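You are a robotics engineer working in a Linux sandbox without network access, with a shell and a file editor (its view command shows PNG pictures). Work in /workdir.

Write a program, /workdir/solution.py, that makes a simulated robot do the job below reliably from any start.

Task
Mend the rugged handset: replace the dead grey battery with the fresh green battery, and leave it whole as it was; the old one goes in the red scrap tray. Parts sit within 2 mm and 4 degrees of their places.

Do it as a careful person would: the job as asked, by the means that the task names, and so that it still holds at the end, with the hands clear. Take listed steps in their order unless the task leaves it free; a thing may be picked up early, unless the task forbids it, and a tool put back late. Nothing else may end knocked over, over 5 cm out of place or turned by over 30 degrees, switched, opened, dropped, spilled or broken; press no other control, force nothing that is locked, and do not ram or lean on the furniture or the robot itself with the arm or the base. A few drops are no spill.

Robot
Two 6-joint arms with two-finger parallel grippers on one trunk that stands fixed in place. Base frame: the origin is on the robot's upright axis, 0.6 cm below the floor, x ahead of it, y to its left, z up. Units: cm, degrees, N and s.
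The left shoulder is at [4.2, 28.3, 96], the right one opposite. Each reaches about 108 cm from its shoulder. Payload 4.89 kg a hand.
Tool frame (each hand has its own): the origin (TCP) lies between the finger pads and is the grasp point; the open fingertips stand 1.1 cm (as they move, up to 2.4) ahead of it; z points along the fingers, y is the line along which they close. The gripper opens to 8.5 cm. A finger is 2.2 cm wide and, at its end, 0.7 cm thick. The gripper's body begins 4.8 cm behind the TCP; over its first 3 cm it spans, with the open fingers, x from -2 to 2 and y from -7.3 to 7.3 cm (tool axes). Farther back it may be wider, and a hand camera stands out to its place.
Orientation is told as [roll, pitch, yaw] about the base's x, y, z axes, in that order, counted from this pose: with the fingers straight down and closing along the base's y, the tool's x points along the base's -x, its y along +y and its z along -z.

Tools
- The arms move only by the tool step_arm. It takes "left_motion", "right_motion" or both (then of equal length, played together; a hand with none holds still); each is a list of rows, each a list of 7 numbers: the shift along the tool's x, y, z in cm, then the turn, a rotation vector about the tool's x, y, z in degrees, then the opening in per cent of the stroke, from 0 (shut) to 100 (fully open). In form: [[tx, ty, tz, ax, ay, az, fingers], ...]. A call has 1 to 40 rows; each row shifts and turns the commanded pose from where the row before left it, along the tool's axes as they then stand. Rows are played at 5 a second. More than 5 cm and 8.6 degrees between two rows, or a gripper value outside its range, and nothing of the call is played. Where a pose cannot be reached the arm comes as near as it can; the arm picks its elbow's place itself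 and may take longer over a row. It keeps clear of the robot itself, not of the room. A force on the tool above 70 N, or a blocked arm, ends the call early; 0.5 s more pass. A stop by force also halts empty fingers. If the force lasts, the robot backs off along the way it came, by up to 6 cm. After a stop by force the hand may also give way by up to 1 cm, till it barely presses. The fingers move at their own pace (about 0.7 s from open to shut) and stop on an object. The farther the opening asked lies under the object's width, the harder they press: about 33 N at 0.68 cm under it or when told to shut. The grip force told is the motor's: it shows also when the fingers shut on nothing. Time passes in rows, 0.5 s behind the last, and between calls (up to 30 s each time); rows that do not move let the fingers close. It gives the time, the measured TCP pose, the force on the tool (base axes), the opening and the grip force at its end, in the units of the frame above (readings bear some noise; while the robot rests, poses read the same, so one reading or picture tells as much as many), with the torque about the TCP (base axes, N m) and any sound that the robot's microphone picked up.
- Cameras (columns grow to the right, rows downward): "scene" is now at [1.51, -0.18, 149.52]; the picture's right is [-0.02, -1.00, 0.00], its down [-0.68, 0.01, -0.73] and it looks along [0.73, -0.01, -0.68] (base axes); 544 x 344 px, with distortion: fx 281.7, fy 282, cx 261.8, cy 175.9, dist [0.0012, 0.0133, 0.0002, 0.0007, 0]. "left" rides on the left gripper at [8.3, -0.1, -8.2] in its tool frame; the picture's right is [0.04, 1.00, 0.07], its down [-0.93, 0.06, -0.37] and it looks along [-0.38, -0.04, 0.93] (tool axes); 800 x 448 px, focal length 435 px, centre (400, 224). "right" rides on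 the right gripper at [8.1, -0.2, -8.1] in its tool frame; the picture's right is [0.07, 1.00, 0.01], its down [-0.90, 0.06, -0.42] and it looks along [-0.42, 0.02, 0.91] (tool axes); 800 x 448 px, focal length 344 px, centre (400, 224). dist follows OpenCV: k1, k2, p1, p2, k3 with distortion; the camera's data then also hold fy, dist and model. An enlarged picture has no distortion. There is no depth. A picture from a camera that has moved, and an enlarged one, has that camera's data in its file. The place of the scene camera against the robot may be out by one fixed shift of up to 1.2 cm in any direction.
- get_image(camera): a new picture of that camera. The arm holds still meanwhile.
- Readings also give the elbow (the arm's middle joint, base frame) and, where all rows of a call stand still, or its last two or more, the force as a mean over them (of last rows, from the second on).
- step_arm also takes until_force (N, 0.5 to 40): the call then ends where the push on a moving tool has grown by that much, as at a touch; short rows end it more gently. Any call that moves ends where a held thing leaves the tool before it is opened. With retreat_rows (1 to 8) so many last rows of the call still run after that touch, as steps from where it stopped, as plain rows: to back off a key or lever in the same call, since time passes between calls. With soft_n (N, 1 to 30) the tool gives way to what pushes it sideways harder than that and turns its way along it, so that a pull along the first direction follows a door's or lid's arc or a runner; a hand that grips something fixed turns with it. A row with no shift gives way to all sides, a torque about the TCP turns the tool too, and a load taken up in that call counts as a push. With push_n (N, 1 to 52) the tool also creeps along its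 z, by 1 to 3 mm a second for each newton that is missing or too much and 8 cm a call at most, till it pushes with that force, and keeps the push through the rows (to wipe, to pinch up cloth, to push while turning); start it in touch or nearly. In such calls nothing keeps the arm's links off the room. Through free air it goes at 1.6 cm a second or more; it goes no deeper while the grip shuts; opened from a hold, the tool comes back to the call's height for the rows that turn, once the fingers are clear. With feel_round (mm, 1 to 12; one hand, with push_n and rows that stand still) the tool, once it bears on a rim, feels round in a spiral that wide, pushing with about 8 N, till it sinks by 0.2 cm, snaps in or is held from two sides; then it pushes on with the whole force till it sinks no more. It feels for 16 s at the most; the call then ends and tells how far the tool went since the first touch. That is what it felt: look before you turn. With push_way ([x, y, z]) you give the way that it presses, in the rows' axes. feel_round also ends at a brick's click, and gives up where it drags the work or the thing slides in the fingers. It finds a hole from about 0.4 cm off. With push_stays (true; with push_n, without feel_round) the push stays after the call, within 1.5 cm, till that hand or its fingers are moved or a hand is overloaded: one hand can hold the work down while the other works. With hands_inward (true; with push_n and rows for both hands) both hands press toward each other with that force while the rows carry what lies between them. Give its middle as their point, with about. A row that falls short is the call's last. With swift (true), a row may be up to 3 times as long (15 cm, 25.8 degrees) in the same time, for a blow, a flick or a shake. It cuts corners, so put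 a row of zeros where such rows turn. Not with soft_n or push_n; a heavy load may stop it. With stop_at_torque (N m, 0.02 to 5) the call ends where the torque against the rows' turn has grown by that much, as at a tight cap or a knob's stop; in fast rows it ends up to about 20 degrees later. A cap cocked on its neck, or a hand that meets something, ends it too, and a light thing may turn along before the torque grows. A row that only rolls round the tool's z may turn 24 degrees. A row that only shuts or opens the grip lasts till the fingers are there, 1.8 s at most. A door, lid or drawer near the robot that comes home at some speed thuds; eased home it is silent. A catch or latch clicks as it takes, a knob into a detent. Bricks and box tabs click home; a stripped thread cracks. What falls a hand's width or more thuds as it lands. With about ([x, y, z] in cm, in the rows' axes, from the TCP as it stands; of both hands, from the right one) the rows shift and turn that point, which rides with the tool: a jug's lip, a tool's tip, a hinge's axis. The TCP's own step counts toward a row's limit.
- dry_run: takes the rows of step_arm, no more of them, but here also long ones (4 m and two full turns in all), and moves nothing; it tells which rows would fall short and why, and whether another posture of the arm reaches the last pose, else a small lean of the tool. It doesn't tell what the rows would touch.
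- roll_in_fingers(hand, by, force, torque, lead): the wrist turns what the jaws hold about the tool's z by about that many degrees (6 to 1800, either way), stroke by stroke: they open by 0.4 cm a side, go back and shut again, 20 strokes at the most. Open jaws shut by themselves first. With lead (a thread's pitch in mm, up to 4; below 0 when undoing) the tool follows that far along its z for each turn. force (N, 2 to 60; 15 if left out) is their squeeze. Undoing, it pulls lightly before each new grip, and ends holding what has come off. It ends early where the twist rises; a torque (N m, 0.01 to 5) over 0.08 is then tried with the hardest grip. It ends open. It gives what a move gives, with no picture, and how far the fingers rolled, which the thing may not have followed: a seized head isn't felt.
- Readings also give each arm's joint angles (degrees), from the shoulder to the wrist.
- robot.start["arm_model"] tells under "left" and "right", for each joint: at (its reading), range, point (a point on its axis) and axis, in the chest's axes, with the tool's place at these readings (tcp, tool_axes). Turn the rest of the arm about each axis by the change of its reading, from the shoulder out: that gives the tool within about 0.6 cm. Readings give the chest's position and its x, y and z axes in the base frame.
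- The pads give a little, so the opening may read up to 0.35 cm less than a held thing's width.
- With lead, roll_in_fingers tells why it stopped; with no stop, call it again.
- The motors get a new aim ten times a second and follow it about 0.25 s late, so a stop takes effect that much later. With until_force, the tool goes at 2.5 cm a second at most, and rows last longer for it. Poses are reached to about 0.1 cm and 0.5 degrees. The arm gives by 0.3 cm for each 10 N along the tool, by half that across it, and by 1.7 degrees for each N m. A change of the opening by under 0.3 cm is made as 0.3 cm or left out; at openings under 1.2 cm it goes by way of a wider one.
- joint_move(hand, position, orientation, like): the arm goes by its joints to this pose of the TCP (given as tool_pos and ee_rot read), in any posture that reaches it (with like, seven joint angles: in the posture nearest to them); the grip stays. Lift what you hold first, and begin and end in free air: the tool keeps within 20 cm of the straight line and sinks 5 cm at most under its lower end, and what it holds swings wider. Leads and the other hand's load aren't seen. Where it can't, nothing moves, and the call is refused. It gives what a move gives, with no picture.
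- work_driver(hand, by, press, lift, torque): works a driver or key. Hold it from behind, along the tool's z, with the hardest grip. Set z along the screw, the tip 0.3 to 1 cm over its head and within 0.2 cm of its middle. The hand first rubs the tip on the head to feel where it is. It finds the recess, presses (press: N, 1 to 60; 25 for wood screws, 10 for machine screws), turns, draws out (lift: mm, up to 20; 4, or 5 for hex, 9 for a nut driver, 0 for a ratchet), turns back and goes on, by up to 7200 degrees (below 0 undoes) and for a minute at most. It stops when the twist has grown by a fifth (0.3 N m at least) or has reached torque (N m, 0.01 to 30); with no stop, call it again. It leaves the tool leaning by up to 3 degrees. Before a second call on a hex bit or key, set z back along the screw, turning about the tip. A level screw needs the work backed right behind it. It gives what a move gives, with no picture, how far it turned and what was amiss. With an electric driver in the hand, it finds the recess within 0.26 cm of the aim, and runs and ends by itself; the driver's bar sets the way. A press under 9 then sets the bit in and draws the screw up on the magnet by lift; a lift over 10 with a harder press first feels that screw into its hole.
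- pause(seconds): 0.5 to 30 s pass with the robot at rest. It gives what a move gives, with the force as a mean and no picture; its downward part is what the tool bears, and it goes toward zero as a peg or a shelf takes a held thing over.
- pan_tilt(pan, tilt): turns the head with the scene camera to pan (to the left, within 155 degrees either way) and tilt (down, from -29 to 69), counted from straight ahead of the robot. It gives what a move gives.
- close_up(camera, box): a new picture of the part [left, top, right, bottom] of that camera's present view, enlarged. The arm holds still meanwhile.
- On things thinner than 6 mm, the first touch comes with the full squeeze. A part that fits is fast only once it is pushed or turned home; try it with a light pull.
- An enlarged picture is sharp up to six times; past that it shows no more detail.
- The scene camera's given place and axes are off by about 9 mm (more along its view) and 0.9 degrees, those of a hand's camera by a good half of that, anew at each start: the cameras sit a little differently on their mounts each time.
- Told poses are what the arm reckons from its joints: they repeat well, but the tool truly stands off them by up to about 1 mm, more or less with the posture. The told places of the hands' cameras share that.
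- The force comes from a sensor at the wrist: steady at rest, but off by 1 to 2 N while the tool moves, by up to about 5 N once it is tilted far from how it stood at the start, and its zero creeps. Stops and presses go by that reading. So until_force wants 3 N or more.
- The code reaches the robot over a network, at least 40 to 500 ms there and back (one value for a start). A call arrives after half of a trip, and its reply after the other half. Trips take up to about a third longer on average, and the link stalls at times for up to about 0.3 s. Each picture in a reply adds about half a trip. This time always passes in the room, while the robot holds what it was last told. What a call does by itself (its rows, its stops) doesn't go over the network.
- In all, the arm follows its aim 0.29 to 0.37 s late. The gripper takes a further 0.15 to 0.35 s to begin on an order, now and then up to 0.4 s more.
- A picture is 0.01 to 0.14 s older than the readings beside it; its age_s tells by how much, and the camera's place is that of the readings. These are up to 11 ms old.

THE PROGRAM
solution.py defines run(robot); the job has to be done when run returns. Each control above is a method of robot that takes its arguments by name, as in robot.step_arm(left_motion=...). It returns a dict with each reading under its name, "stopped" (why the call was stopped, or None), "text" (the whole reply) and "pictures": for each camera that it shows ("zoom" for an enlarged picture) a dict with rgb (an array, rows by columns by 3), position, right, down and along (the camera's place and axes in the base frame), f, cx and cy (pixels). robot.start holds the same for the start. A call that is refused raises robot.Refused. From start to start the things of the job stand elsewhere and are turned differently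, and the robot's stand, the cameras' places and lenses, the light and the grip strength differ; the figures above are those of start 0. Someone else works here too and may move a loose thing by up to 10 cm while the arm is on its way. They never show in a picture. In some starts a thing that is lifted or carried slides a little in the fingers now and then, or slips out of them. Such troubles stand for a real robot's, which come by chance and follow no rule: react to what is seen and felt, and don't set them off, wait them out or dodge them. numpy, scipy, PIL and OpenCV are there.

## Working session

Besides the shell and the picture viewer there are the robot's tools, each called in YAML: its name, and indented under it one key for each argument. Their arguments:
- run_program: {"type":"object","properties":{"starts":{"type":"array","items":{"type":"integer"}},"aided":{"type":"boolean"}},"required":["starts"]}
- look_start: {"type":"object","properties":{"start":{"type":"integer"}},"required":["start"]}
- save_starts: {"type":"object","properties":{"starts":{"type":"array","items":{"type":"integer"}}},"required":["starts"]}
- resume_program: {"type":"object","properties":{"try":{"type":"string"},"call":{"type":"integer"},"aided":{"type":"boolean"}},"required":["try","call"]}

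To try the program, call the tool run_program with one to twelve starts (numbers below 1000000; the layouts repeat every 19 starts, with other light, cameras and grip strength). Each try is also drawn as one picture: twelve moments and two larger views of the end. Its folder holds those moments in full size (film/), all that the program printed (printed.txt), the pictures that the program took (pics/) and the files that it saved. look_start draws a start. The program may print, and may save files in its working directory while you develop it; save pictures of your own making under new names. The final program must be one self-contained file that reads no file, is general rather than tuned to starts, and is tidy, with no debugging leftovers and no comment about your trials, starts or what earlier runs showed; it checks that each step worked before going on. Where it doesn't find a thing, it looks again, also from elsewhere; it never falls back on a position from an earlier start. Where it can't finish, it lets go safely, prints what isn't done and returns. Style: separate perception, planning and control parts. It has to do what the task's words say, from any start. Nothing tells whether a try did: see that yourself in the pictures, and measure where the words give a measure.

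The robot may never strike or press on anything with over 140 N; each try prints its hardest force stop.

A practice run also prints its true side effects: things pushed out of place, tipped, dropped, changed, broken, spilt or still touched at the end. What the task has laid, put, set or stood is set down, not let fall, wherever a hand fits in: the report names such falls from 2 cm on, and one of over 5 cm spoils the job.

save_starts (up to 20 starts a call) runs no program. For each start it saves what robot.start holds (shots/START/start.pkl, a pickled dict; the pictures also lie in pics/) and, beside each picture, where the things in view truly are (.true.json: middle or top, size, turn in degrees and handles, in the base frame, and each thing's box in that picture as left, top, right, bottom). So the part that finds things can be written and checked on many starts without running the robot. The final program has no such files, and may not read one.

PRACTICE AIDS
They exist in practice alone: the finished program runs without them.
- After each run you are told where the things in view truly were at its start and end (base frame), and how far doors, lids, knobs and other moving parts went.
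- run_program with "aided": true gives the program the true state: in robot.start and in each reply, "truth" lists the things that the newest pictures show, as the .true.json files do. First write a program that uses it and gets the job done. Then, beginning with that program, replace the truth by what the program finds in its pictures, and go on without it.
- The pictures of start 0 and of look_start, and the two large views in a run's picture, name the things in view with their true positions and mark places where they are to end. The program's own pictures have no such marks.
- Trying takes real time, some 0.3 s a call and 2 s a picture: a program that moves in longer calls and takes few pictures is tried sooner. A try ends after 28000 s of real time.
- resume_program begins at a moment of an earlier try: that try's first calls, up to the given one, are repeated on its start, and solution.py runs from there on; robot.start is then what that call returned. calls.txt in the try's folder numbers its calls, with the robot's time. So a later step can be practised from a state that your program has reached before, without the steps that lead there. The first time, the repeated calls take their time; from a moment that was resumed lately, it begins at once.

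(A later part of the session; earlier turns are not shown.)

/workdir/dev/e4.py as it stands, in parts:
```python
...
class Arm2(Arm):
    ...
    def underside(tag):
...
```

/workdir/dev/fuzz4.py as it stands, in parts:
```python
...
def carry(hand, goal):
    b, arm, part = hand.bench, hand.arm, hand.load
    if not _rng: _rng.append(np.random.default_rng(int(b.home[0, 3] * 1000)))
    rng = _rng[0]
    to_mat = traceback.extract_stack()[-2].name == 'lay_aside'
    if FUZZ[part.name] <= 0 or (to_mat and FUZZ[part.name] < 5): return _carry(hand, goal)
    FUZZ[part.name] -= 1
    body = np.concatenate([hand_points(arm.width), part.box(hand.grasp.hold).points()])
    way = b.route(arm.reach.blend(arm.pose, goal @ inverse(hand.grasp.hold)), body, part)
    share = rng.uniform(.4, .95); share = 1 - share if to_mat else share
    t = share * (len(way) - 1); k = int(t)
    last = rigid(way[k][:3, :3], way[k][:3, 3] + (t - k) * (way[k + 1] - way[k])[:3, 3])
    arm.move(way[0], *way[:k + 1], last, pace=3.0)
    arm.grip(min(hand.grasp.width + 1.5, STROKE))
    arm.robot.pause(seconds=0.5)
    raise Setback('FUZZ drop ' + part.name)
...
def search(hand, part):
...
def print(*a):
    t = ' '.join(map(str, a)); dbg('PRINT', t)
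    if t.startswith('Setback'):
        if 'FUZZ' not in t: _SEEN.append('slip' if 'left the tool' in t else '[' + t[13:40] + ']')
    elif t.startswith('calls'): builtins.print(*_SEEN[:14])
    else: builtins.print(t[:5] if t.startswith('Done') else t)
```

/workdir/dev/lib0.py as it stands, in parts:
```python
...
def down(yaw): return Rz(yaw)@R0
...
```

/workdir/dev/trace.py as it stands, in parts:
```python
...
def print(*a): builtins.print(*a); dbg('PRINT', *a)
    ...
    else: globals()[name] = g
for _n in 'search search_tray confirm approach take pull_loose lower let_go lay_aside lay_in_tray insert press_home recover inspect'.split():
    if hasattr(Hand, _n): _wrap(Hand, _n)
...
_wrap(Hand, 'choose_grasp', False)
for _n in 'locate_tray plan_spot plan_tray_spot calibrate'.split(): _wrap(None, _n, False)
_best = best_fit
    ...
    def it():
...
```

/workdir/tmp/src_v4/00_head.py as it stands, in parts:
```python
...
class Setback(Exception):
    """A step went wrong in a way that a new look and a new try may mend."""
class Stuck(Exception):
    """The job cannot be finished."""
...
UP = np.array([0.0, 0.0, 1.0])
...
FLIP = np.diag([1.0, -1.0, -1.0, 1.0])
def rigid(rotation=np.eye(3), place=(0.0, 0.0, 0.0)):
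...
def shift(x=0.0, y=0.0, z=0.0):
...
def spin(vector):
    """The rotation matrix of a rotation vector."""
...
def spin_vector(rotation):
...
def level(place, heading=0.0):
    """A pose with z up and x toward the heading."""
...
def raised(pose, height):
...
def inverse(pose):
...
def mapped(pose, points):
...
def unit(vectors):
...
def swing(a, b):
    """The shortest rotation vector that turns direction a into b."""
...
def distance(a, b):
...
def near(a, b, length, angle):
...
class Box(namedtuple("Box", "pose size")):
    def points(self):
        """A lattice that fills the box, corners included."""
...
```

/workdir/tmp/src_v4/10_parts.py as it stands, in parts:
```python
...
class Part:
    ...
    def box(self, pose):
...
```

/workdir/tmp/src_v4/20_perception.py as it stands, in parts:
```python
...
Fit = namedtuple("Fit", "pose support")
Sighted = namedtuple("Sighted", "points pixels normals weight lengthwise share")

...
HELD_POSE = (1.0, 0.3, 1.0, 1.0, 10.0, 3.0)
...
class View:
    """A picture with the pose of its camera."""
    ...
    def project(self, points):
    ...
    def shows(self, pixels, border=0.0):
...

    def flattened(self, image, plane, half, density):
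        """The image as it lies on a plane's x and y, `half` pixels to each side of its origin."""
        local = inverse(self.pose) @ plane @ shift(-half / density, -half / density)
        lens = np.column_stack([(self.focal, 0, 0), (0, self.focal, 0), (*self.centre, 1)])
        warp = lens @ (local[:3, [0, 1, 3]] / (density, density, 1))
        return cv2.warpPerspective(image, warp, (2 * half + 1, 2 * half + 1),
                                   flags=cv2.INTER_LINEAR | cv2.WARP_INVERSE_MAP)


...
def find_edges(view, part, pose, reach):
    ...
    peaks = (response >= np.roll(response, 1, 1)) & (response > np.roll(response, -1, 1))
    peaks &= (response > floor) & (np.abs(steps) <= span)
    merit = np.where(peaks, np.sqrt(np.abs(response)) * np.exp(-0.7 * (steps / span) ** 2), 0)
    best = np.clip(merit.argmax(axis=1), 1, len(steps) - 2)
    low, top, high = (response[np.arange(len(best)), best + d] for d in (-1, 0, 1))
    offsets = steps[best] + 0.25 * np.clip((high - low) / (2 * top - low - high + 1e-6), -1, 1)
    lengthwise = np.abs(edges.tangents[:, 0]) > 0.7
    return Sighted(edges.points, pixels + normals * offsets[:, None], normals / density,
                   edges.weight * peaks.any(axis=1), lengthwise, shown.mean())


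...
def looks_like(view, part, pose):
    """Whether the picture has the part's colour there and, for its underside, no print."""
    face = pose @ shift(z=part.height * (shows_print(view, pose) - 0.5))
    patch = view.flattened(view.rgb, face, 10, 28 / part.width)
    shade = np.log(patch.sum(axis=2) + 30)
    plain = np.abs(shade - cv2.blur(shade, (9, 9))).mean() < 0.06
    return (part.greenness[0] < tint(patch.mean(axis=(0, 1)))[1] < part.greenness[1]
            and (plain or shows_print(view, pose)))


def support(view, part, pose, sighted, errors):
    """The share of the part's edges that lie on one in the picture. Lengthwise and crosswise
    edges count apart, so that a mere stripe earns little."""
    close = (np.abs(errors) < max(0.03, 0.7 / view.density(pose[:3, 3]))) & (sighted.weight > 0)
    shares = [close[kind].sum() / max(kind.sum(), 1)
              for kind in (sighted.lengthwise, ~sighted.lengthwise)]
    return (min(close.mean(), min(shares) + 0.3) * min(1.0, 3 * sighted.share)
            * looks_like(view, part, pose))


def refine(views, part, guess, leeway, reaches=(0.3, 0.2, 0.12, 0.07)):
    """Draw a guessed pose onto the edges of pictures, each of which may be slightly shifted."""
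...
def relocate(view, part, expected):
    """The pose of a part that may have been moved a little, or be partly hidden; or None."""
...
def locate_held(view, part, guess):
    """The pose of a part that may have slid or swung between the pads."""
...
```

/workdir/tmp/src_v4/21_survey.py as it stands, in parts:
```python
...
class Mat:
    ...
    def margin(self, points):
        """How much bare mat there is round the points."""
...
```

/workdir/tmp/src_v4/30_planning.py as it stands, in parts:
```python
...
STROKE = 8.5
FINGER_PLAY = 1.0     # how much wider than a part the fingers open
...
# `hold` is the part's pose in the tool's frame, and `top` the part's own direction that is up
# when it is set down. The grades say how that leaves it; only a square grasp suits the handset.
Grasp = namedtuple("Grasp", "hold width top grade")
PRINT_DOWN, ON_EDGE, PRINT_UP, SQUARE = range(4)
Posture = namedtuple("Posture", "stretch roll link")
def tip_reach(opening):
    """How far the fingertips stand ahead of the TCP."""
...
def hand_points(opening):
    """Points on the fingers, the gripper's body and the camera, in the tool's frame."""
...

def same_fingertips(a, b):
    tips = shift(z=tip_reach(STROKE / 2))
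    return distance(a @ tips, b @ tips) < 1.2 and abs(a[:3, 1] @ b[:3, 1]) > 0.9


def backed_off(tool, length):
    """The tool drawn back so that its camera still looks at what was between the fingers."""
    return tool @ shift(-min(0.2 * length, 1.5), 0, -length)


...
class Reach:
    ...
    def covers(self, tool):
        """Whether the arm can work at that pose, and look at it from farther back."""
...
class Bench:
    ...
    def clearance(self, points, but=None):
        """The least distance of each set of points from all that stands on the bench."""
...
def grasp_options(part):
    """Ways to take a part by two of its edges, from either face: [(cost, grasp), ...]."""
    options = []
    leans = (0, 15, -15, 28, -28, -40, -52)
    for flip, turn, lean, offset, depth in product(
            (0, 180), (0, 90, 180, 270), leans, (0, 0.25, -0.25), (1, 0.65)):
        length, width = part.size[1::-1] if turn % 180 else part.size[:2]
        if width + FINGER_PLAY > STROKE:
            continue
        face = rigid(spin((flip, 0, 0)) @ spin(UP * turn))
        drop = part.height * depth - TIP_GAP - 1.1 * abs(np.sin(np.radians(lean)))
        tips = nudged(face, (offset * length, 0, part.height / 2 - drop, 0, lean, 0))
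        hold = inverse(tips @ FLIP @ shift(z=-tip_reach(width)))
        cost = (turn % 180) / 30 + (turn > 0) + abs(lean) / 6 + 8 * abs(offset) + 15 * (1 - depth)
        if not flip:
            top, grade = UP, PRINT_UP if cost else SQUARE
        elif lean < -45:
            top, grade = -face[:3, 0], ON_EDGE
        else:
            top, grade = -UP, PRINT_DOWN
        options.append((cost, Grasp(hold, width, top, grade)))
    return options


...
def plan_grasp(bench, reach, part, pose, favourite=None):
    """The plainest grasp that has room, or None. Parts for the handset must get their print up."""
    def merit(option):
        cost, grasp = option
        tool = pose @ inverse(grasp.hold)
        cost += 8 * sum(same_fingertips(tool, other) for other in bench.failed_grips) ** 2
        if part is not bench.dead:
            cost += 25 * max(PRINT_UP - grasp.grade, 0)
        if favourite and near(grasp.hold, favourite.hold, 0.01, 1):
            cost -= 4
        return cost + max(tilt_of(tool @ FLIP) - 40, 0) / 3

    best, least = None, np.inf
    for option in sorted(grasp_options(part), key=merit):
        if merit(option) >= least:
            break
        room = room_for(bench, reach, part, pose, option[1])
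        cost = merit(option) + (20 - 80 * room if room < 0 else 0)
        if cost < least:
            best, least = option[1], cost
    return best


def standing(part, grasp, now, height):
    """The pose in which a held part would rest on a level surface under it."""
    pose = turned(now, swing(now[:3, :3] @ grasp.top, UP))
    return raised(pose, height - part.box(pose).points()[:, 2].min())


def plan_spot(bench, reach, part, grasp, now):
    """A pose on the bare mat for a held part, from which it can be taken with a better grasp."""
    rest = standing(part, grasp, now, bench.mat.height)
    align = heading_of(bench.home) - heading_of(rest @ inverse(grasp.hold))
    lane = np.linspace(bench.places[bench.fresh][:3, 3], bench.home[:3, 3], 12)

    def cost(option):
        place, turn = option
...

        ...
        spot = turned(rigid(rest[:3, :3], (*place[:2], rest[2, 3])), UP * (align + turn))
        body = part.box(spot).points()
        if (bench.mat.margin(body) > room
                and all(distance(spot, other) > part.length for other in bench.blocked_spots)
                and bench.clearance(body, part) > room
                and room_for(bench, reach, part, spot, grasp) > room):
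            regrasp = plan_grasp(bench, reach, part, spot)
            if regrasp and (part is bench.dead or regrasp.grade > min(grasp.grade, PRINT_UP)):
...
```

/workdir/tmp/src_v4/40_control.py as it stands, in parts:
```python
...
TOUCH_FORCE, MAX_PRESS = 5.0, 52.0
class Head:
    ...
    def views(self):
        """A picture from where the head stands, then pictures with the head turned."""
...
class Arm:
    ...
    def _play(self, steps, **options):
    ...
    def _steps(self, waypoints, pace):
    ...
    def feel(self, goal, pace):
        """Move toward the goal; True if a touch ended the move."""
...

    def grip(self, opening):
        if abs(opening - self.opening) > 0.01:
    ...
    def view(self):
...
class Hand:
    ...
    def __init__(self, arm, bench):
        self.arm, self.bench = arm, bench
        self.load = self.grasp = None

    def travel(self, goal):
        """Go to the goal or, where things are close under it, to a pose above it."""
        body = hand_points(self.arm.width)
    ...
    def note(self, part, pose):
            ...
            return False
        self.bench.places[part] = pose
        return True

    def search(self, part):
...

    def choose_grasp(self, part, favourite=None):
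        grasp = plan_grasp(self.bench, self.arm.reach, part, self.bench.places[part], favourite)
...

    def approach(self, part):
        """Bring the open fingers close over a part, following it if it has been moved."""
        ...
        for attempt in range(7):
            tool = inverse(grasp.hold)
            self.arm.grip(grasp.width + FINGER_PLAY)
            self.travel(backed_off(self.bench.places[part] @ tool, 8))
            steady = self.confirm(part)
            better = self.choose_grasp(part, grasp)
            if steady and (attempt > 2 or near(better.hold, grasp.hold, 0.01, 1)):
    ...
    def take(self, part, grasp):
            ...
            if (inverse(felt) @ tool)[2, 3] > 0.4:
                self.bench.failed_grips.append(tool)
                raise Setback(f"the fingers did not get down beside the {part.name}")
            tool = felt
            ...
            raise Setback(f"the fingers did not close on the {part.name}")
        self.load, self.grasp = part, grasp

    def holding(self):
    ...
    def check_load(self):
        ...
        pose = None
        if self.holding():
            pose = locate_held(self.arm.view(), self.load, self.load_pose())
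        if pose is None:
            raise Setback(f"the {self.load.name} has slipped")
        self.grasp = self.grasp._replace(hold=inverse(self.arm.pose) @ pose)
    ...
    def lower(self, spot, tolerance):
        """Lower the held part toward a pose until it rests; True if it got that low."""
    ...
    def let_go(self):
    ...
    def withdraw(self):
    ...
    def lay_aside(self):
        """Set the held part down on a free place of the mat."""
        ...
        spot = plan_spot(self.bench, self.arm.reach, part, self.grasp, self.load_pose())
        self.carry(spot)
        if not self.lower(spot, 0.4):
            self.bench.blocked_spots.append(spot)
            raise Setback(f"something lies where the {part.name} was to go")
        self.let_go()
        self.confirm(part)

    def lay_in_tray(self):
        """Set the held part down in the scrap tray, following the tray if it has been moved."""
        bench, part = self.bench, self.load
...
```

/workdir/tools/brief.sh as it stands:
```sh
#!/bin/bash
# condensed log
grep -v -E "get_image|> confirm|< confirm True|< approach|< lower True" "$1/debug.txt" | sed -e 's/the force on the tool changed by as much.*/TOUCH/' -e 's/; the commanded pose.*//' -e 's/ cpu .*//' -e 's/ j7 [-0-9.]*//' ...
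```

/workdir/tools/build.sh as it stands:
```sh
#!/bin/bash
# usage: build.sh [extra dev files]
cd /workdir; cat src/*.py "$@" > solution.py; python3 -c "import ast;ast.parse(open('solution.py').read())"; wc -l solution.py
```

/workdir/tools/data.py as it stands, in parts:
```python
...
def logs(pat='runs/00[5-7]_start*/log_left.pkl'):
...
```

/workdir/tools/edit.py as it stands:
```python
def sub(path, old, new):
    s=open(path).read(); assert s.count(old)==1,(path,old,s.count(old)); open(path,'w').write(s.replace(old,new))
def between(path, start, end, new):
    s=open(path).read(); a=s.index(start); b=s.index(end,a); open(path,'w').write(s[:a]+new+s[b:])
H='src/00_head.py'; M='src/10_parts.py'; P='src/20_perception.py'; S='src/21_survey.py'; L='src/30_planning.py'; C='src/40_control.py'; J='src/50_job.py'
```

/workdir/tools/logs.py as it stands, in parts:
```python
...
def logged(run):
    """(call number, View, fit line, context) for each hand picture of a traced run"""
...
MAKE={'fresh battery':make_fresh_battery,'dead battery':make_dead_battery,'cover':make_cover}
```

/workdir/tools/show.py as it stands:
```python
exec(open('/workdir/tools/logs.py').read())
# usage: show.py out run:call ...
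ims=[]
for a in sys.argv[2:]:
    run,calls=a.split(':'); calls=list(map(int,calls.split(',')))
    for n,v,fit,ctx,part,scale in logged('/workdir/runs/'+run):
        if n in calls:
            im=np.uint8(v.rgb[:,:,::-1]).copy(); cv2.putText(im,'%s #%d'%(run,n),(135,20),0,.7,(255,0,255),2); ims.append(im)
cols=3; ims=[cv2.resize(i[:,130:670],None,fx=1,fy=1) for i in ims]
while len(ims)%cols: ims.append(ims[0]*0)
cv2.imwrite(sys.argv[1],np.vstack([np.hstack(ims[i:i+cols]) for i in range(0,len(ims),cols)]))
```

View /workdir/tmp/a.png

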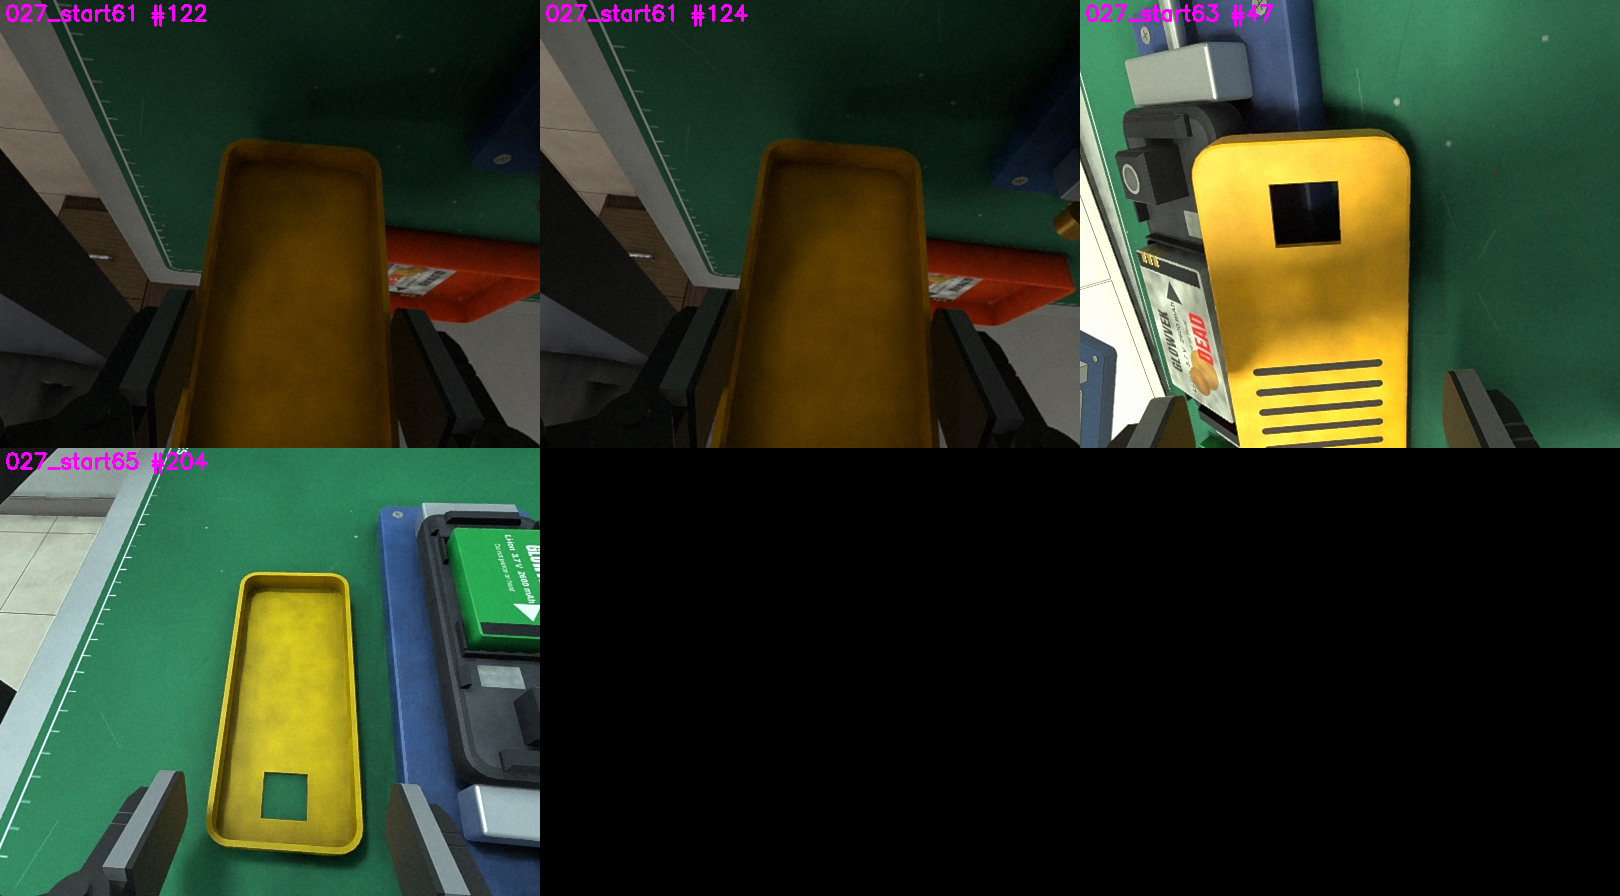

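```bash
cd /workdir && python3 - <<'E'
exec(open('tools/edit.py').read())
# turn-over of a slender part
sub(L,"""        elif lean < -45:
            top, grade = -face[:3, 0], ON_EDGE
""","""        elif lean < -45 and not slender:
            top, grade = -face[:3, 0], ON_EDGE
        elif lean < -45 and offset < 0:
            top, grade = unit(0.3 * UP - face[:3, 0]), TIPPING
""")
sub(L,"""    options = []
    leans =""","""    options = []
    slender = part.length > 8 * part.height
    leans =""")
sub(L,"""when it is set down. The grades say how that leaves it; only a square grasp suits the handset.
""","""when it is set down. The grades say how that leaves it. A part too slender to stand on edge is
# set down tipping, so that it comes to lie print up. Only a square grasp suits the handset.
""")
sub(L,"PRINT_DOWN, ON_EDGE, PRINT_UP, SQUARE = range(4)","PRINT_DOWN, ON_EDGE, TIPPING, PRINT_UP, SQUARE = range(5)")
sub(L,"cost += 25 * max(PRINT_UP - grasp.grade, 0)","cost += 25 * (grasp.grade < PRINT_UP) + 25 * (grasp.grade == PRINT_DOWN)")
between(L,"def same_fingertips","def backed_off",'''def likeness(a, b):
    """How much two tool poses have in common: the fingertips' places, and the wrist's."""
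    tips = shift(z=tip_reach(STROKE / 2))
    same_tips = distance(a @ tips, b @ tips) < 1.2 and abs(a[:3, 1] @ b[:3, 1]) > 0.9
    return same_tips + 0.5 * near(a, b, 7, 10)


''')
sub(L,"sum(same_fingertips(tool, other)","sum(likeness(tool, other)")
sub(L,"""        if cost < least:
""","""        if cost < least and room > -0.3:
""")
sub(L,"""def plan_spot(""",'''def tipped_over(part, pose):
    """Where a part that is let go on its end comes to lie on its underside."""
    foot = mapped(pose, (-np.sign(pose[2, 0]) * part.length / 2, 0, -part.height / 2))
    return shift(*foot) @ rigid(spin(swing(pose[:3, 2], UP))) @ shift(*-foot) @ pose


def plan_spot(''')
sub(L,"""        body = part.box(spot).points()
        if (bench.mat.margin""","""        final = tipped_over(part, spot) if grasp.grade == TIPPING else spot
        body = part.box(final).points()
        if (bench.mat.margin""")
sub(L,"regrasp = plan_grasp(bench, reach, part, spot)","regrasp = plan_grasp(bench, reach, part, final)")
sub(L,"""def standing(""",'''def plan_drag(bench, reach, part):
    """A pose for the shut fingers on a hemmed-in part, and a way from there to the bare mat."""
    pose = bench.places[part]
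    body = part.box(pose).points()
    footprint = body * (1, 1, 0) + UP * bench.mat.height

    def merit(way):
        passing = bench.clearance(body + np.linspace(0.2, 1, 5)[:, None, None] * way, part)
        room = min(bench.clearance(footprint + way, part), bench.mat.margin(body + way), 3.0)
        return room + np.minimum(passing, 0).sum() - 0.1 * np.linalg.norm(way)

    headings = bench.front + np.arange(0, 360, 45)
    way = max((spin(UP * heading) @ (length, 0, 0)
               for heading, length in product(headings, (3, 4.5, 6))), key=merit)
    top = np.min(part.size / 2 / (np.abs(pose[2, :3]) + 1e-6)) + tip_reach(0)
    tools = [level(pose[:3, 3] + UP * top, heading) @ FLIP for heading in headings]
    tools = [tool for tool in tools if reach.covers(tool) and reach.covers(shift(*way) @ tool)]
    if not tools:
        raise Stuck(f"the {part.name} is out of reach")
    return max(tools, key=lambda tool: bench.clearance(mapped(tool, hand_points(0)), part)), way


def standing(''')
# control
sub(C,"""    def grip(self, opening):""",'''    def rub(self, way):
        """Move sideways while bearing lightly on what is under the fingers."""
        self._play(self._steps([shift(*way) @ self.pose], 0.16), push_n=TOUCH_FORCE)

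    def grip(self, opening):''')
between(C,"    def choose_grasp(","    def approach(",'''    def drag_clear(self, part):
        """Draw a part away from what hems it in, with the shut fingers on its top."""
        tool, way = plan_drag(self.bench, self.arm.reach, part)
        self.bench.failed_grips.clear()
        self.arm.grip(0)
        self.travel(raised(tool, 3))
        if self.arm.feel(raised(tool, -1.5), 0.2):
            self.arm.rub(way)
        self.withdraw()
        self.search(part)

    def choose_grasp(self, part, favourite=None):
        grasp = plan_grasp(self.bench, self.arm.reach, part, self.bench.places[part], favourite)
        if grasp is None or len(self.bench.failed_grips) >= 3:
            self.drag_clear(part)
            raise Setback(f"the fingers had no room round the {part.name}")
        return grasp

''')
sub(C,"""        self.bench.places[part] = pose
        return True
""","""        sunk = self.bench.mat.height - 0.2 - part.box(pose).points()[:, 2].min()
        self.bench.places[part] = raised(pose, max(sunk, 0))
        return True
""")
# remember what was being tried
sub(C,"""        self.load = self.grasp = None

""","""        self.load = self.grasp = None
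        self.aim = None     # the tool's pose for the grip that is under way

""")
sub(C,"""            tool = inverse(grasp.hold)
            self.arm.grip(grasp.width + FINGER_PLAY)
            self.travel(backed_off(self.bench.places[part] @ tool, 8))
""","""            tool = inverse(grasp.hold)
            self.aim = self.bench.places[part] @ tool
            self.arm.grip(grasp.width + FINGER_PLAY)
            self.travel(backed_off(self.aim, 8))
""")
sub(C,"""                self.bench.failed_grips.append(tool)
                raise""","""                raise""")
sub(C,"""            self.bench.failed_grips.append(tool)
            arm.grip(""","""            arm.grip(""")
sub(C,"""        self.load, self.grasp = part, grasp
""","""        self.load, self.grasp, self.aim = part, grasp, None
        self.bench.failed_grips.clear()
""")
sub(C,"""        if self.holding():
            self.lay_aside()
            return
""","""        if self.aim is not None:
            self.bench.failed_grips.append(self.aim)
            self.aim = None
        if self.holding():
            self.lay_aside()
            return
""")
sub(C,"""        self.carry(spot)
        if not self.lower(spot, 0.4):
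            self.bench.blocked_spots.append(spot)
            raise Setback(f"something lies where the {part.name} was to go")
        self.let_go()
""","""        try:
            self.carry(spot)
            if not self.lower(spot, 0.4):
                raise Setback(f"something lies where the {part.name} was to go")
        except Setback:
            self.bench.blocked_spots.append(spot)
            raise
        self.let_go()
""")
sub(L,"distance(spot, other) > part.length for","distance(spot, other) > part.width for")
E
sed -i "s/recover inspect'/recover inspect drag_clear'/; s/plan_tray_spot calibrate/plan_tray_spot plan_drag calibrate/" dev/trace.py
python3 - <<'E'
s=open('/workdir/dev/fuzz4.py').read()
s=s.replace("'[' + t[13:40] + ']'","'[' + t[13:30] + ']'").replace("_SEEN[:14]","_SEEN[:20]")
open('/workdir/dev/fuzz4.py','w').write(s)
E
tools/build.sh dev/trace.py dev/fuzz4.py
```

```text
1746 solution.py
```

run_program:
  starts: [60,61,63,64]
  aided: true

```text
start 60: the program ran to its end; ended at 799 s after 238 calls; force stops 0; side effects: none; picture: runs/028_start60/film.png
truly, at the start (base frame, cm): fresh green battery middle [89.5, 9.2, 74.2], turned 26.0 degrees; yellow battery cover middle [73.1, -0.2, 77.7], turned -148.0 degrees; cell tray top [56.0, -9.5, 74.1], turned -162.0 degrees; leaflet middle [88.0, -24.5, 87.2], turned -151.0 degrees; red scrap tray middle [56.0, -9.5, 75.0], turned -162.0 degrees; blue plug middle [103.9, 19.1, 74.4], turned 174.0 degrees; blue lead middle [104.5, 31.0, 74.1]
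truly, at the end (base frame, cm): fresh green battery middle [89.5, 9.2, 74.2], turned 26.0 degrees; yellow battery cover middle [70.1, 2.8, 76.4], turned -147.0 degrees; dead grey battery middle [74.2, 0.4, 77.6], turned -148.0 degrees; cell tray top [56.0, -9.5, 74.1], turned -162.0 degrees
Stopped: too many setbacks. Not done: take the cover off; put the dead battery in the scrap tray; lay the fresh battery in the handset; put the cover back on.
c50 c50 [fingers had no ro] c50 [fingers had no ro] c50 [fingers had no ro] c50 [fingers had no ro] c50 [fingers had no ro] c50 [fingers had no ro] c50 [fingers had no ro] c50 [fingers had no ro] c50 [fingers had no ro] c50

start 61: the program ran to its end; ended at 534 s after 241 calls; force stops 0; side effects: none; picture: runs/028_start61/film.png
truly, at the start (base frame, cm): fresh green battery middle [51.6, -1.1, 75.1], turned 29.0 degrees; yellow battery cover middle [42.4, 5.1, 78.4], turned -89.0 degrees; cell tray top [40.4, -16.4, 75.0], turned -94.0 degrees; leaflet middle [70.6, 10.6, 88.5], turned -95.0 degrees; blue plug middle [52.5, 37.4, 75.3], turned -122.0 degrees; blue lead middle [37.4, 39.3, 74.9]; blue plug middle [43.7, 44.7, 75.3], turned -89.0 degrees; red scrap tray middle [40.4, -16.4, 75.9], turned -94.0 degrees; white plug middle [48.3, 52.4, 75.2], turned -89.0 degrees; white plug middle [48.3, 57.2, 75.2], turned -89.0 degrees
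truly, at the end (base frame, cm): fresh green battery middle [42.4, 6.3, 78.3], turned -90.0 degrees; yellow battery cover middle [38.4, 10.7, 77.0], turned -111.0 degrees; dead grey battery middle [40.5, -16.5, 75.5], turned -93.0 degrees; cell tray top [40.4, -16.4, 75.0], turned -94.0 degrees
Stopped: too many setbacks. Not done: take the cover off; put the dead battery in the scrap tray; lay the fresh battery in the handset; put the cover back on.
c180 [thing lies where ] c0 c24 c30 c42 [arm fell short of] [arm fell short of] [arm fell short of] [arm fell short of] [arm fell short of] [arm fell short of] [arm fell short of] [arm fell short of] [arm fell short of] [arm fell short of] [arm fell short of]

start 63: the program ran to its end; ended at 363 s after 178 calls; force stops 0; side effects: none; picture: runs/028_start63/film.png
truly, at the start (base frame, cm): fresh green battery middle [67.9, 17.8, 73.6], turned 15.0 degrees; yellow battery cover middle [64.2, 1.5, 77.0], turned -84.0 degrees; cell tray top [66.1, -17.3, 73.5], turned -70.0 degrees; red scrap tray middle [66.1, -17.3, 74.4], turned -70.0 degrees; blue lead middle [55.9, 40.3, 73.5]; blue plug middle [64.2, 37.7, 73.8], turned -148.0 degrees; white lead middle [51.5, 45.2, 73.4]; blue plug middle [68.7, 40.5, 73.8], turned -101.0 degrees; white plug middle [63.1, 47.0, 73.6], turned -99.0 degrees; leaflet middle [86.5, 9.1, 85.5], turned -75.0 degrees
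truly, at the end (base frame, cm): fresh green battery middle [64.1, 2.7, 76.9], turned -84.0 degrees; yellow battery cover middle [52.4, -17.6, 73.8], turned -83.0 degrees; dead grey battery middle [66.1, -17.2, 74.0], turned -70.0 degrees; cell tray top [66.1, -17.3, 73.5], turned -70.0 degrees
Stopped: there is no free place for the cover. Not done: take the cover off; put the dead battery in the scrap tray; lay the fresh battery in the handset; put the cover back on.
c180 c180 c0 c33 [cover has slipped] [cover has slipped] [cover has slipped] [cover has slipped] [cover has slipped] [cover has slipped] [cover has slipped] [cover has slipped] [cover has slipped] [cover has slipped]

start 64: the program ran to its end; ended at 410 s after 170 calls; force stops 0; side effects: none; picture: runs/028_start64/film.png
truly, at the start (base frame, cm): fresh green battery middle [36.0, -17.3, 75.2], turned 87.0 degrees; yellow battery cover middle [44.5, -7.2, 78.5], turned -89.0 degrees; cell tray top [40.8, -26.6, 75.1], turned -79.0 degrees; leaflet middle [68.5, -4.3, 87.5], turned -77.0 degrees; red scrap tray middle [40.8, -26.6, 76.0], turned -79.0 degrees; blue plug middle [54.2, 26.9, 75.4], turned -123.0 degrees; blue plug middle [54.5, 31.5, 75.4], turned -106.0 degrees; blue lead middle [42.5, 31.9, 74.9]
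truly, at the end (base frame, cm): fresh green battery middle [36.0, -17.3, 75.2], turned 87.0 degrees; yellow battery cover middle [40.0, -6.9, 77.0], turned -90.0 degrees; dead grey battery middle [44.6, -6.0, 78.4], turned -89.0 degrees; cell tray top [40.8, -26.6, 75.1], turned -79.0 degrees
Stopped: too many setbacks. Not done: take the cover off; put the dead battery in the scrap tray; lay the fresh battery in the handset; put the cover back on.
c42 [fingers did not g] [fingers did not g] [fingers did not g] c42 [fingers had no ro] [fingers did not g] [fingers did not g] [fingers did not g] c41 [fingers had no ro] [fingers did not g] [fingers did not g] [fingers did not g] c41 [fingers had no ro] [fingers did not g] [fingers did not g] [fingers did not g]
```

```bash
cd /workdir && for r in 60 64; do grep -m1 -A11 "> drag_clear" runs/028_start$r/debug.txt | cut -c1-230; done; echo; grep -h "out of reach" runs/028_start61/debug.txt | head -4 | cut -c1-220;  tools/brief.sh runs/028_start61 | grep -m1 -B14 "thing lies" | grep -E "HOLD|fit|lower|TRUE" | cut -c1-120; echo; tools/brief.sh runs/028_start63 | grep -m1 -B22 "has slipped" | cut -c1-120
```

```text
> drag_clear cover
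  < plan_drag (<[69.85  2.6  79.75] h-148.2 t180.0>, .) cpu 0.1
   #43 107.1 l 2  [74.43, 4.15, 93.75] [-0.1, 0.1, -128.2] F [-0.5, -0.1, -0.2] w 0.0 j7 -109.0
   #44 113.2 l 23  [69.85, 2.63, 83.24] [-0.2, 0.2, 31.5] F [-0.2, -0.1, 0.5] w 0.0 j7 52.8
   #45 117.7 l 25 feel [69.85, 2.64, 80.4] [0.1, -0.1, 31.5] F [-0.8, 0.0, 0.7] w 0.0 j7 52.9 stopped in row 17 (left hand): the force on the tool changed by as much as was asked; the commanded pose now l
   #46 126.6 l 38  [66.8, 7.65, 76.14] [-0.3, -0.1, 32.0] F [1.3, -3.9, 5.4] w 0.0 j7 50.4
   #47 128.9 l 6  [67.93, 8.62, 83.87] [-0.3, -0.1, 32.0] F [-0.6, -0.4, -0.2] w 0.0 j7 49.3
> search cover
   #48 131.5 l 2  [67.94, 8.62, 83.89] [0.0, -0.4, 32.0] F [-0.1, -0.1, -0.1] w 8.53 j7 49.4
   #49 134.3 l 8  [66.31, 1.82, 93.73] [0.3, 0.3, 11.5] F [-0.2, -0.2, -0.1] w 8.53 j7 34.5
   #50 get_image left
   #51 138.7 l 12  [67.92, 5.7, 93.74] [-0.1, -0.3, -58.1] F [-0.4, -0.4, 0.2] w 8.53 j7 -38.6
> drag_clear cover
  < plan_drag (<[39.96 -6.9  80.27] h-88.7 t180.0>, .) cpu 0.1
   #65 137.2 l 2  [33.28, -8.84, 84.52] [-41.8, 0.0, 91.1] F [-1.3, 3.1, -0.3] w 0.0 j7 146.8
   #66 139.9 l 9  [39.97, -6.95, 83.53] [0.2, -0.3, 91.4] F [-0.6, -0.7, 0.1] w 0.0 j7 133.7
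   #67 144.2 l 24 feel [39.92, -6.96, 80.56] [-0.3, -0.1, 91.4] F [-1.2, 0.0, 0.3] w 0.0 j7 133.8 stopped in row 18 (left hand): the force on the tool changed by as much as was asked; the commanded pose now l
          TRUE yellow battery cover [40.0, -6.9, 77.0] -89.0 41
   #68 152.7 l 38  [35.81, -2.93, 77.14] [-0.5, 0.0, 91.4] F [1.5, -2.3, 3.8] w 0.0 j7 133.6
          TRUE yellow battery cover [40.0, -6.8, 77.0] -89.0 42
   #69 154.8 l 6  [35.61, -1.29, 84.91] [0.0, -0.1, 91.4] F [-0.2, -0.2, -0.6] w 0.0 j7 132.3
> search cover
   #70 156.8 l 2  [35.61, -1.3, 84.9] [0.0, -0.1, 91.4] F [-0.4, -0.2, -0.2] w 8.52 j7 132.3
   #71 159.3 l 8  [38.8, -10.35, 94.76] [-0.1, 0.0, 71.3] F [-0.2, 0.2, -0.4] w 8.52 j7 116.7

   #229 513.1 l 22  [33.33, 14.41, 86.2] [-34.9, -10.1, 55.2] F [-1.5, 1.1, 0.3] w 6.53 j7 78.5 left hand out of reach, approached as far as the arm can: row 19 (row 19: the arm would meet the robot's body;
   #230 514.4 l 6  [33.32, 14.41, 86.19] [-34.9, -10.1, 55.1] F [-1.2, 0.8, 0.4] w 6.53 j7 78.5 left hand out of reach, approached as far as the arm can: row 1 (row 1: the arm would meet the robot's body; s
   #231 515.8 l 6  [33.32, 14.41, 86.19] [-34.9, -10.1, 55.1] F [-1.4, 1.0, 0.4] w 6.53 j7 78.5 left hand out of reach, approached as far as the arm can: row 1 (row 1: the arm would meet the robot's body; s
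   #232 517.1 l 6  [33.32, 14.41, 86.19] [-34.9, -10.1, 55.1] F [-1.5, 1.0, 0.2] w 6.53 j7 78.5 left hand out of reach, approached as far as the arm can: row 1 (row 1: the arm would meet the robot's body; s
          TRUE yellow battery cover [31.5, 3.8, 83.4] 94.0 73
> lower <[31.41  3.96 81.04] h-89.2 t73.3> 0.400
  fit <[31.37  3.56 83.97] h-87.6 t73.6> support 0.81 of 10
  HOLD cover [-0.37 -0.02  0.54] [-0.01  0.16  0.04] SLID
          TRUE yellow battery cover [31.5, 4.2, 81.9] 92.0 73
  fit <[31.42  4.1  83.1 ] h-89.5 t73.1> support 0.86 of 10
  HOLD cover [-0.68  0.    0.07] [ 0.   -0.04  0.02] SLID
          TRUE yellow battery cover [31.5, 4.1, 81.1] 92.0 73
  fit <[31.41  3.89 81.88] h-89.9 t73.1> support 0.85 of 5
  HOLD cover [ 0.44  0.02 -0.04] [0.05 0.09 0.04] SLID
  < lower False

> approach cover
  < choose_grasp Grasp(<[0.   0.   1.47] h0.0 t180.0> w5.62 4)
   #144 290.1 l 2  [60.79, 3.6, 93.23] [-0.1, 0.0, -63.7] F [-0.1, -0.4, -0.4] w 6.65
   #145 295.1 l 20  [56.11, 1.82, 85.56] [-29.4, -16.0, 69.4] F [-0.7, -0.4, -1.0] w 6.65
  fit <[60.78  1.   76.67] h-110.5 t33.6> support 0.94 of 1
  < choose_grasp Grasp(<[0.   0.   1.47] h0.0 t180.0> w5.62 4)
   #147 297.6 l 6  [58.55, 0.77, 79.94] [-29.8, -16.1, 69.5] F [-0.9, -0.6, -0.9] w 6.65
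  fit <[60.8   1.02 76.6 ] h-110.5 t33.6> support 0.93 of 1
> take cover Grasp(<[0.   0.   1.47] h0.0 t180.0> w5.62 4)
   #149 299.5 l 3 feel [59.28, 0.86, 79.1] [-29.7, -16.6, 69.4] F [-0.8, -0.2, -1.6] w 6.65
   #150 303.6 l 16 feel [60.4, 0.94, 77.32] [-29.7, -16.6, 69.4] F [-1.2, -0.5, -1.4] w 6.65
   #151 304.9 l 2  [59.98, 0.92, 77.93] [-29.7, -16.6, 69.4] F [-0.7, -0.6, -1.2] w 6.65
   #152 307.2 l 2  [59.97, 0.95, 77.95] [-29.8, -16.3, 69.4] F [-0.6, -0.4, -1.2] w 5.63
> pull_loose
   #153 310.1 l 10  [59.95, 0.96, 79.6] [-29.8, -16.3, 69.4] F [-0.7, -0.2, -0.9] w 5.63
          TRUE yellow battery cover [60.7, 1.0, 78.4] -111.0 33
> lay_aside
  < plan_spot <[53.9  -5.19 73.77] h-83.5 t0.0>
   #154 312.9 l 9  [53.96, -5.2, 77.5] [0.0, -0.1, 96.7] F [-1.3, -0.3, -0.9] w 5.63
          TRUE yellow battery cover [53.9, -5.3, 76.0] -83.0 0
> lower <[53.9  -5.19 73.77] h-83.5 t0.0> 0.400
  fit None support 0.56 of 40
PRINT Setback: the cover has slipped
```

```bash
cd /workdir && python3 tools/show.py tmp/a.png 028_start63:148,155,157; grep "fit None" runs/028_start63/debug.txt | tail -10 | awk '{printf "%s ", $4}'
```

```text
0.56 0.54 0.57 0.51 0.55 0.54 0.51 0.53 0.55 0.55 
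```

View /workdir/tmp/a.png

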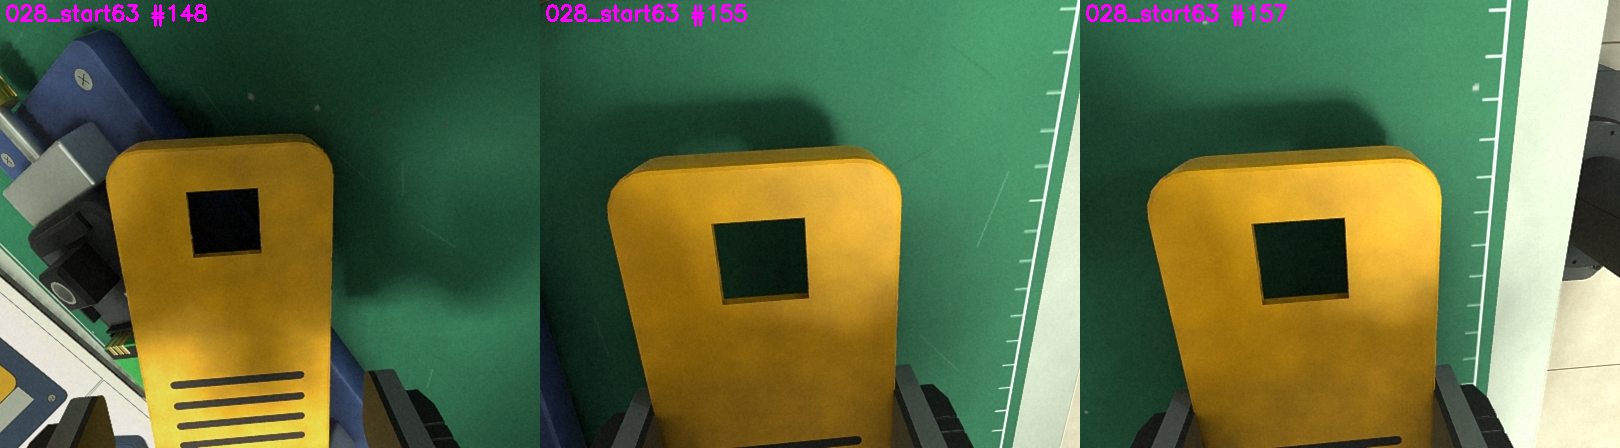

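```bash
cd /workdir && cat tools/logs.py; python3 - <<'E'
import glob,pickle,json,numpy as np,os
rows={}
for r in sorted(glob.glob('/workdir/runs/*/views.pkl')):
    v=pickle.load(open(r,'rb'))
    if not v: continue
    e=v[min(v)]
    if len(e)<3: continue
    cam,tool,f=e; m=np.linalg.inv(tool)@cam
    def hit(row,z):
        ray=m[:3,:3]@[0,(row-224)/f,1]; return (m[:3,3]+ray*(z-m[2,3])/ray[2])[0]
    rows[r.split('start')[-1].split('/')[0]]=(hit(447,.85),hit(0,.85),f,m[0,3],m[1,3],m[2,3],np.degrees(np.arctan2(-m[0,2],m[2,2])))
a=np.array(list(rows.values())); k=list(rows)
np.set_printoptions(precision=1,suppress=True)
print(len(a)); print(np.percentile(a,[0,5,25,50,75,95,100],axis=0))
for i in np.argsort(-a[:,0])[:7]: print(k[i],a[i])
for i in np.argsort(a[:,1])[:3]: print(k[i],a[i])
E
```

```text
exec(open('/workdir/tools/load.py').read())
import pickle,re,os
def logged(run):
    """(call number, View, fit line, context) for each hand picture of a traced run"""
    vs=pickle.load(open(run+'/views.pkl','rb'))
    pics=[f for f in sorted(glob.glob(run+'/pics/*.png'),key=lambda f:int(os.path.basename(f).split('_')[0])) if re.search('(left|right).png',f) and '/000_' not in f]
    lines=open(run+'/debug.txt').read().split('\n'); k=0; ctx=''; part='cover'; scale=1
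    for i,l in enumerate(lines):
        if l.startswith('>'):
            ctx=l.split()[1]
            for n in ('cover','dead battery','fresh battery'):
                if ctx in('confirm','search','take') and n in l: part=n
        m=re.search(r'calibrate.*, ([0-9.]+)\)',l)
        if m: scale=float(m.group(1))
        m=re.match(r'\s+#(\d+) get_image (left|right)',l)
        if m:
            n=int(m.group(1))
            if k>=len(pics): return
            f=pics[k]; k+=1
            nxt=[x for x in lines[i+1:i+6] if 'TRUE' not in x][0]
            pose,tool,fo=vs[n]
            v=View(dict(rgb=cv2.imread(f)[:,:,::-1],f=fo,cx=400,cy=224),pose); v.file=f; v.tool=tool
            m=re.search(r'fit <\[(.*?)\] h(\S+) t(\S+)> support (\S+)',nxt)
            fit=(level(list(map(float,m.group(1).split())),float(m.group(2))),float(m.group(3)),float(m.group(4))) if m else None
            yield n,v,fit,ctx,part,scale
MAKE={'fresh battery':make_fresh_battery,'dead battery':make_dead_battery,'cover':make_cover}
101
[[ -8.7   7.1 342.7   7.4  -0.6  -8.2  20.6]
 [ -7.5   7.7 351.2   7.4  -0.6  -8.1  21.4]
 [ -6.1   8.3 366.9   7.7  -0.3  -7.9  23.1]
 [ -4.7   8.6 383.8   8.    0.   -7.8  26. ]
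 [ -3.5   9.  402.9   8.2   0.3  -7.7  27.7]
 [ -2.6   9.6 429.6   8.4   0.6  -7.5  29.8]
 [ -1.9  10.  435.2   8.6   0.7  -7.4  30.4]]
63 [ -1.9   9.3 412.8   8.1   0.6  -7.9  20.6]
0 [ -2.2   9.1 435.2   8.3  -0.1  -8.2  22.2]
4 [ -2.2  10.  383.7   8.5   0.6  -7.8  20.8]
320 [ -2.3   9.3 395.6   7.9   0.6  -7.7  20.7]
12 [ -2.5   8.8 429.6   8.1   0.6  -7.9  23.1]
322 [ -2.6   9.5 397.9   8.3  -0.4  -7.9  21.8]
196 [ -2.6   9.2 401.2   8.1  -0.5  -7.9  21.7]
335 [ -6.6   7.1 424.9   7.6   0.1  -8.   30.4]
307 [ -6.4   7.6 398.3   7.6  -0.3  -7.7  29.4]
306 [ -4.2   7.6 428.7   7.5   0.1  -7.5  27. ]
```

```bash
cd /workdir && cat > tools/t20.py <<'E'
exec(open('/workdir/tools/logs.py').read())
import collections
res=collections.defaultdict(list)
for run in sorted(glob.glob('/workdir/runs/02[456]_*'))[::2]:
    L=open(run+'/debug.txt').read().split('\n'); held=set()
    for i,l in enumerate(L):
        if 'HOLD' in l: held.add(int(re.search(r'#(\d+)',L[i-2]).group(1)))
    for n,v,fit,ctx,name,scale in logged(run):
        if fit is None or fit[1]>2 or ctx in('search','survey'): continue
        part=MAKE[name](scale); m=inverse(v.tool)@v.pose
        row=lambda x: v.project(mapped(v.tool,(x,0,.85)))[1]
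        find=(lambda w,g: locate_held(w,part,g)) if n in held else (lambda w,g: relocate(w,part,g))
        guess=fit[0]
        if n in held:
            h=inverse(v.tool)@guess; guess=v.tool@rigid(np.round(h[:3,:3]),h[:3,3])
            if not near(guess,fit[0],1,4): continue
        ref=find(v,guess)
        if ref is None: continue
        for kind,a,b in (('low',0,int(min(row(-.3),448))),('top',int(max(row(6.5),0)),448)):
            w=View(dict(rgb=v.rgb[a:b],f=v.focal,cx=400,cy=224-a),v.pose)
            p=find(w,guess@shift(.08,.03,.08))
            if p is None: res[kind,name[0],n in held].append([0,9,9,9,9]); continue
            s=refine([w],part,p,HELD_POSE).support; d=inverse(ref)@p
            res[kind,name[0],n in held].append([s,*np.abs(d[:3,3]),np.linalg.norm(spin_vector(d))])
np.set_printoptions(precision=2,suppress=True)
for k,r in sorted(res.items()):
    r=np.array(r); ok=r[r[:,1]<9]
    print(k,len(r),'fail',len(r)-len(ok),'minsup %.2f'%ok[:,0].min(initial=1),'p90',np.percentile(ok[:,1:],90,axis=0) if len(ok) else '','max',ok[:,1:].max(axis=0,initial=0))
E
python3 - <<'E'
exec(open('tools/edit.py').read())
sub(P,"def flattened(self, image, plane, half, density):","def flattened(self, image, plane, half, density, beyond=cv2.BORDER_CONSTANT):")
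sub(P,"(2 * half + 1, 2 * half + 1),\n","(2 * half + 1, 2 * half + 1), borderMode=beyond,\n")
sub(P,"view.flattened(view.rgb, face, 10, 28 / part.width)","view.flattened(view.rgb, face, 10, 28 / part.width, cv2.BORDER_REPLICATE)")
sub(P,'weight lengthwise share")','weight lengthwise")')
sub(P,"lengthwise, shown.mean())","lengthwise)")
sub(P,"""    return (min(close.mean(), min(shares) + 0.3) * min(1.0, 3 * sighted.share)
            * looks_like(view, part, pose))""","""    in_view = view.shows(view.project(mapped(pose, part.rim.points))).mean()
    return min(close.mean(), min(shares) + 0.3) * min(3 * in_view, 1) * looks_like(view, part, pose)""")
E
cat tools/load.py; time python3 tools/t20.py
```

```text
import glob,sys,time
sys.path.insert(0,'/workdir/tools')
from data import *
from mont import mont
for _f in sorted(glob.glob('/workdir/src/*.py')): exec(compile(open(_f).read(),_f,'exec'))
np.set_printoptions(precision=2,suppress=True,linewidth=170)
def V(e,corr=np.eye(4)): return View(e[2],camera_pose(e[2])@corr)
def TP(t): return level(t['centre'],t['yaw'])
def overlay(view,part,pose,crop=True):
    im=view.rgb[:,:,::-1].astype('u1').copy()
    e=visible_edges(part,mapped(inverse(pose),view.pose[:3,3])); px=view.project(mapped(pose,e.points))
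    k=2; im=cv2.resize(im,None,fx=k,fy=k)
    for p in px: cv2.circle(im,tuple(int(v) for v in (p+.5)*k),1,(255,0,255),-1)
    if crop:
        c=((px.max(0)+px.min(0))/2*k).astype(int); h=int((px.max(0)-px.min(0)).max()*k*.7)
        im=cv2.getRectSubPix(im,(2*h,2*h),tuple(map(float,np.clip(c,0,view.shape*k-1))))
    return im
('low', 'c', False) 130 fail 0 minsup 0.83 p90 [0.01 0.   0.01 0.02] max [0.01 0.01 0.02 0.05]
('low', 'c', True) 166 fail 0 minsup 0.64 p90 [0.03 0.01 0.11 1.59] max [0.04 0.02 0.14 1.9 ]
('low', 'd', False) 55 fail 0 minsup 0.84 p90 [0.01 0.   0.02 0.02] max [0.01 0.   0.02 0.04]
('low', 'd', True) 68 fail 0 minsup 0.79 p90 [0.01 0.01 0.02 0.53] max [0.01 0.01 0.04 1.03]
('low', 'f', False) 64 fail 1 minsup 0.78 p90 [0.01 0.   0.01 0.01] max [0.01 0.   0.04 0.05]
('low', 'f', True) 88 fail 0 minsup 0.84 p90 [0.01 0.01 0.09 1.84] max [0.04 0.02 0.13 2.71]
('top', 'c', False) 130 fail 0 minsup 0.90 p90 [0.02 0.   0.03 0.04] max [0.03 0.01 0.06 0.07]
('top', 'c', True) 166 fail 0 minsup 0.87 p90 [0.01 0.   0.01 0.05] max [0.02 0.   0.02 0.09]
('top', 'd', False) 55 fail 0 minsup 0.85 p90 [0.   0.   0.   0.01] max [0.04 0.01 0.06 0.08]
('top', 'd', True) 68 fail 0 minsup 0.83 p90 [0.   0.   0.   0.01] max [0.   0.   0.   0.01]
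('top', 'f', False) 64 fail 0 minsup 0.78 p90 [0.01 0.   0.01 0.01] max [0.03 0.   0.05 0.08]
('top', 'f', True) 88 fail 0 minsup 0.81 p90 [0.   0.   0.   0.02] max [0.   0.   0.   0.06]
real	1m27.502s
user	1m27.139s
sys	0m0.322s
```

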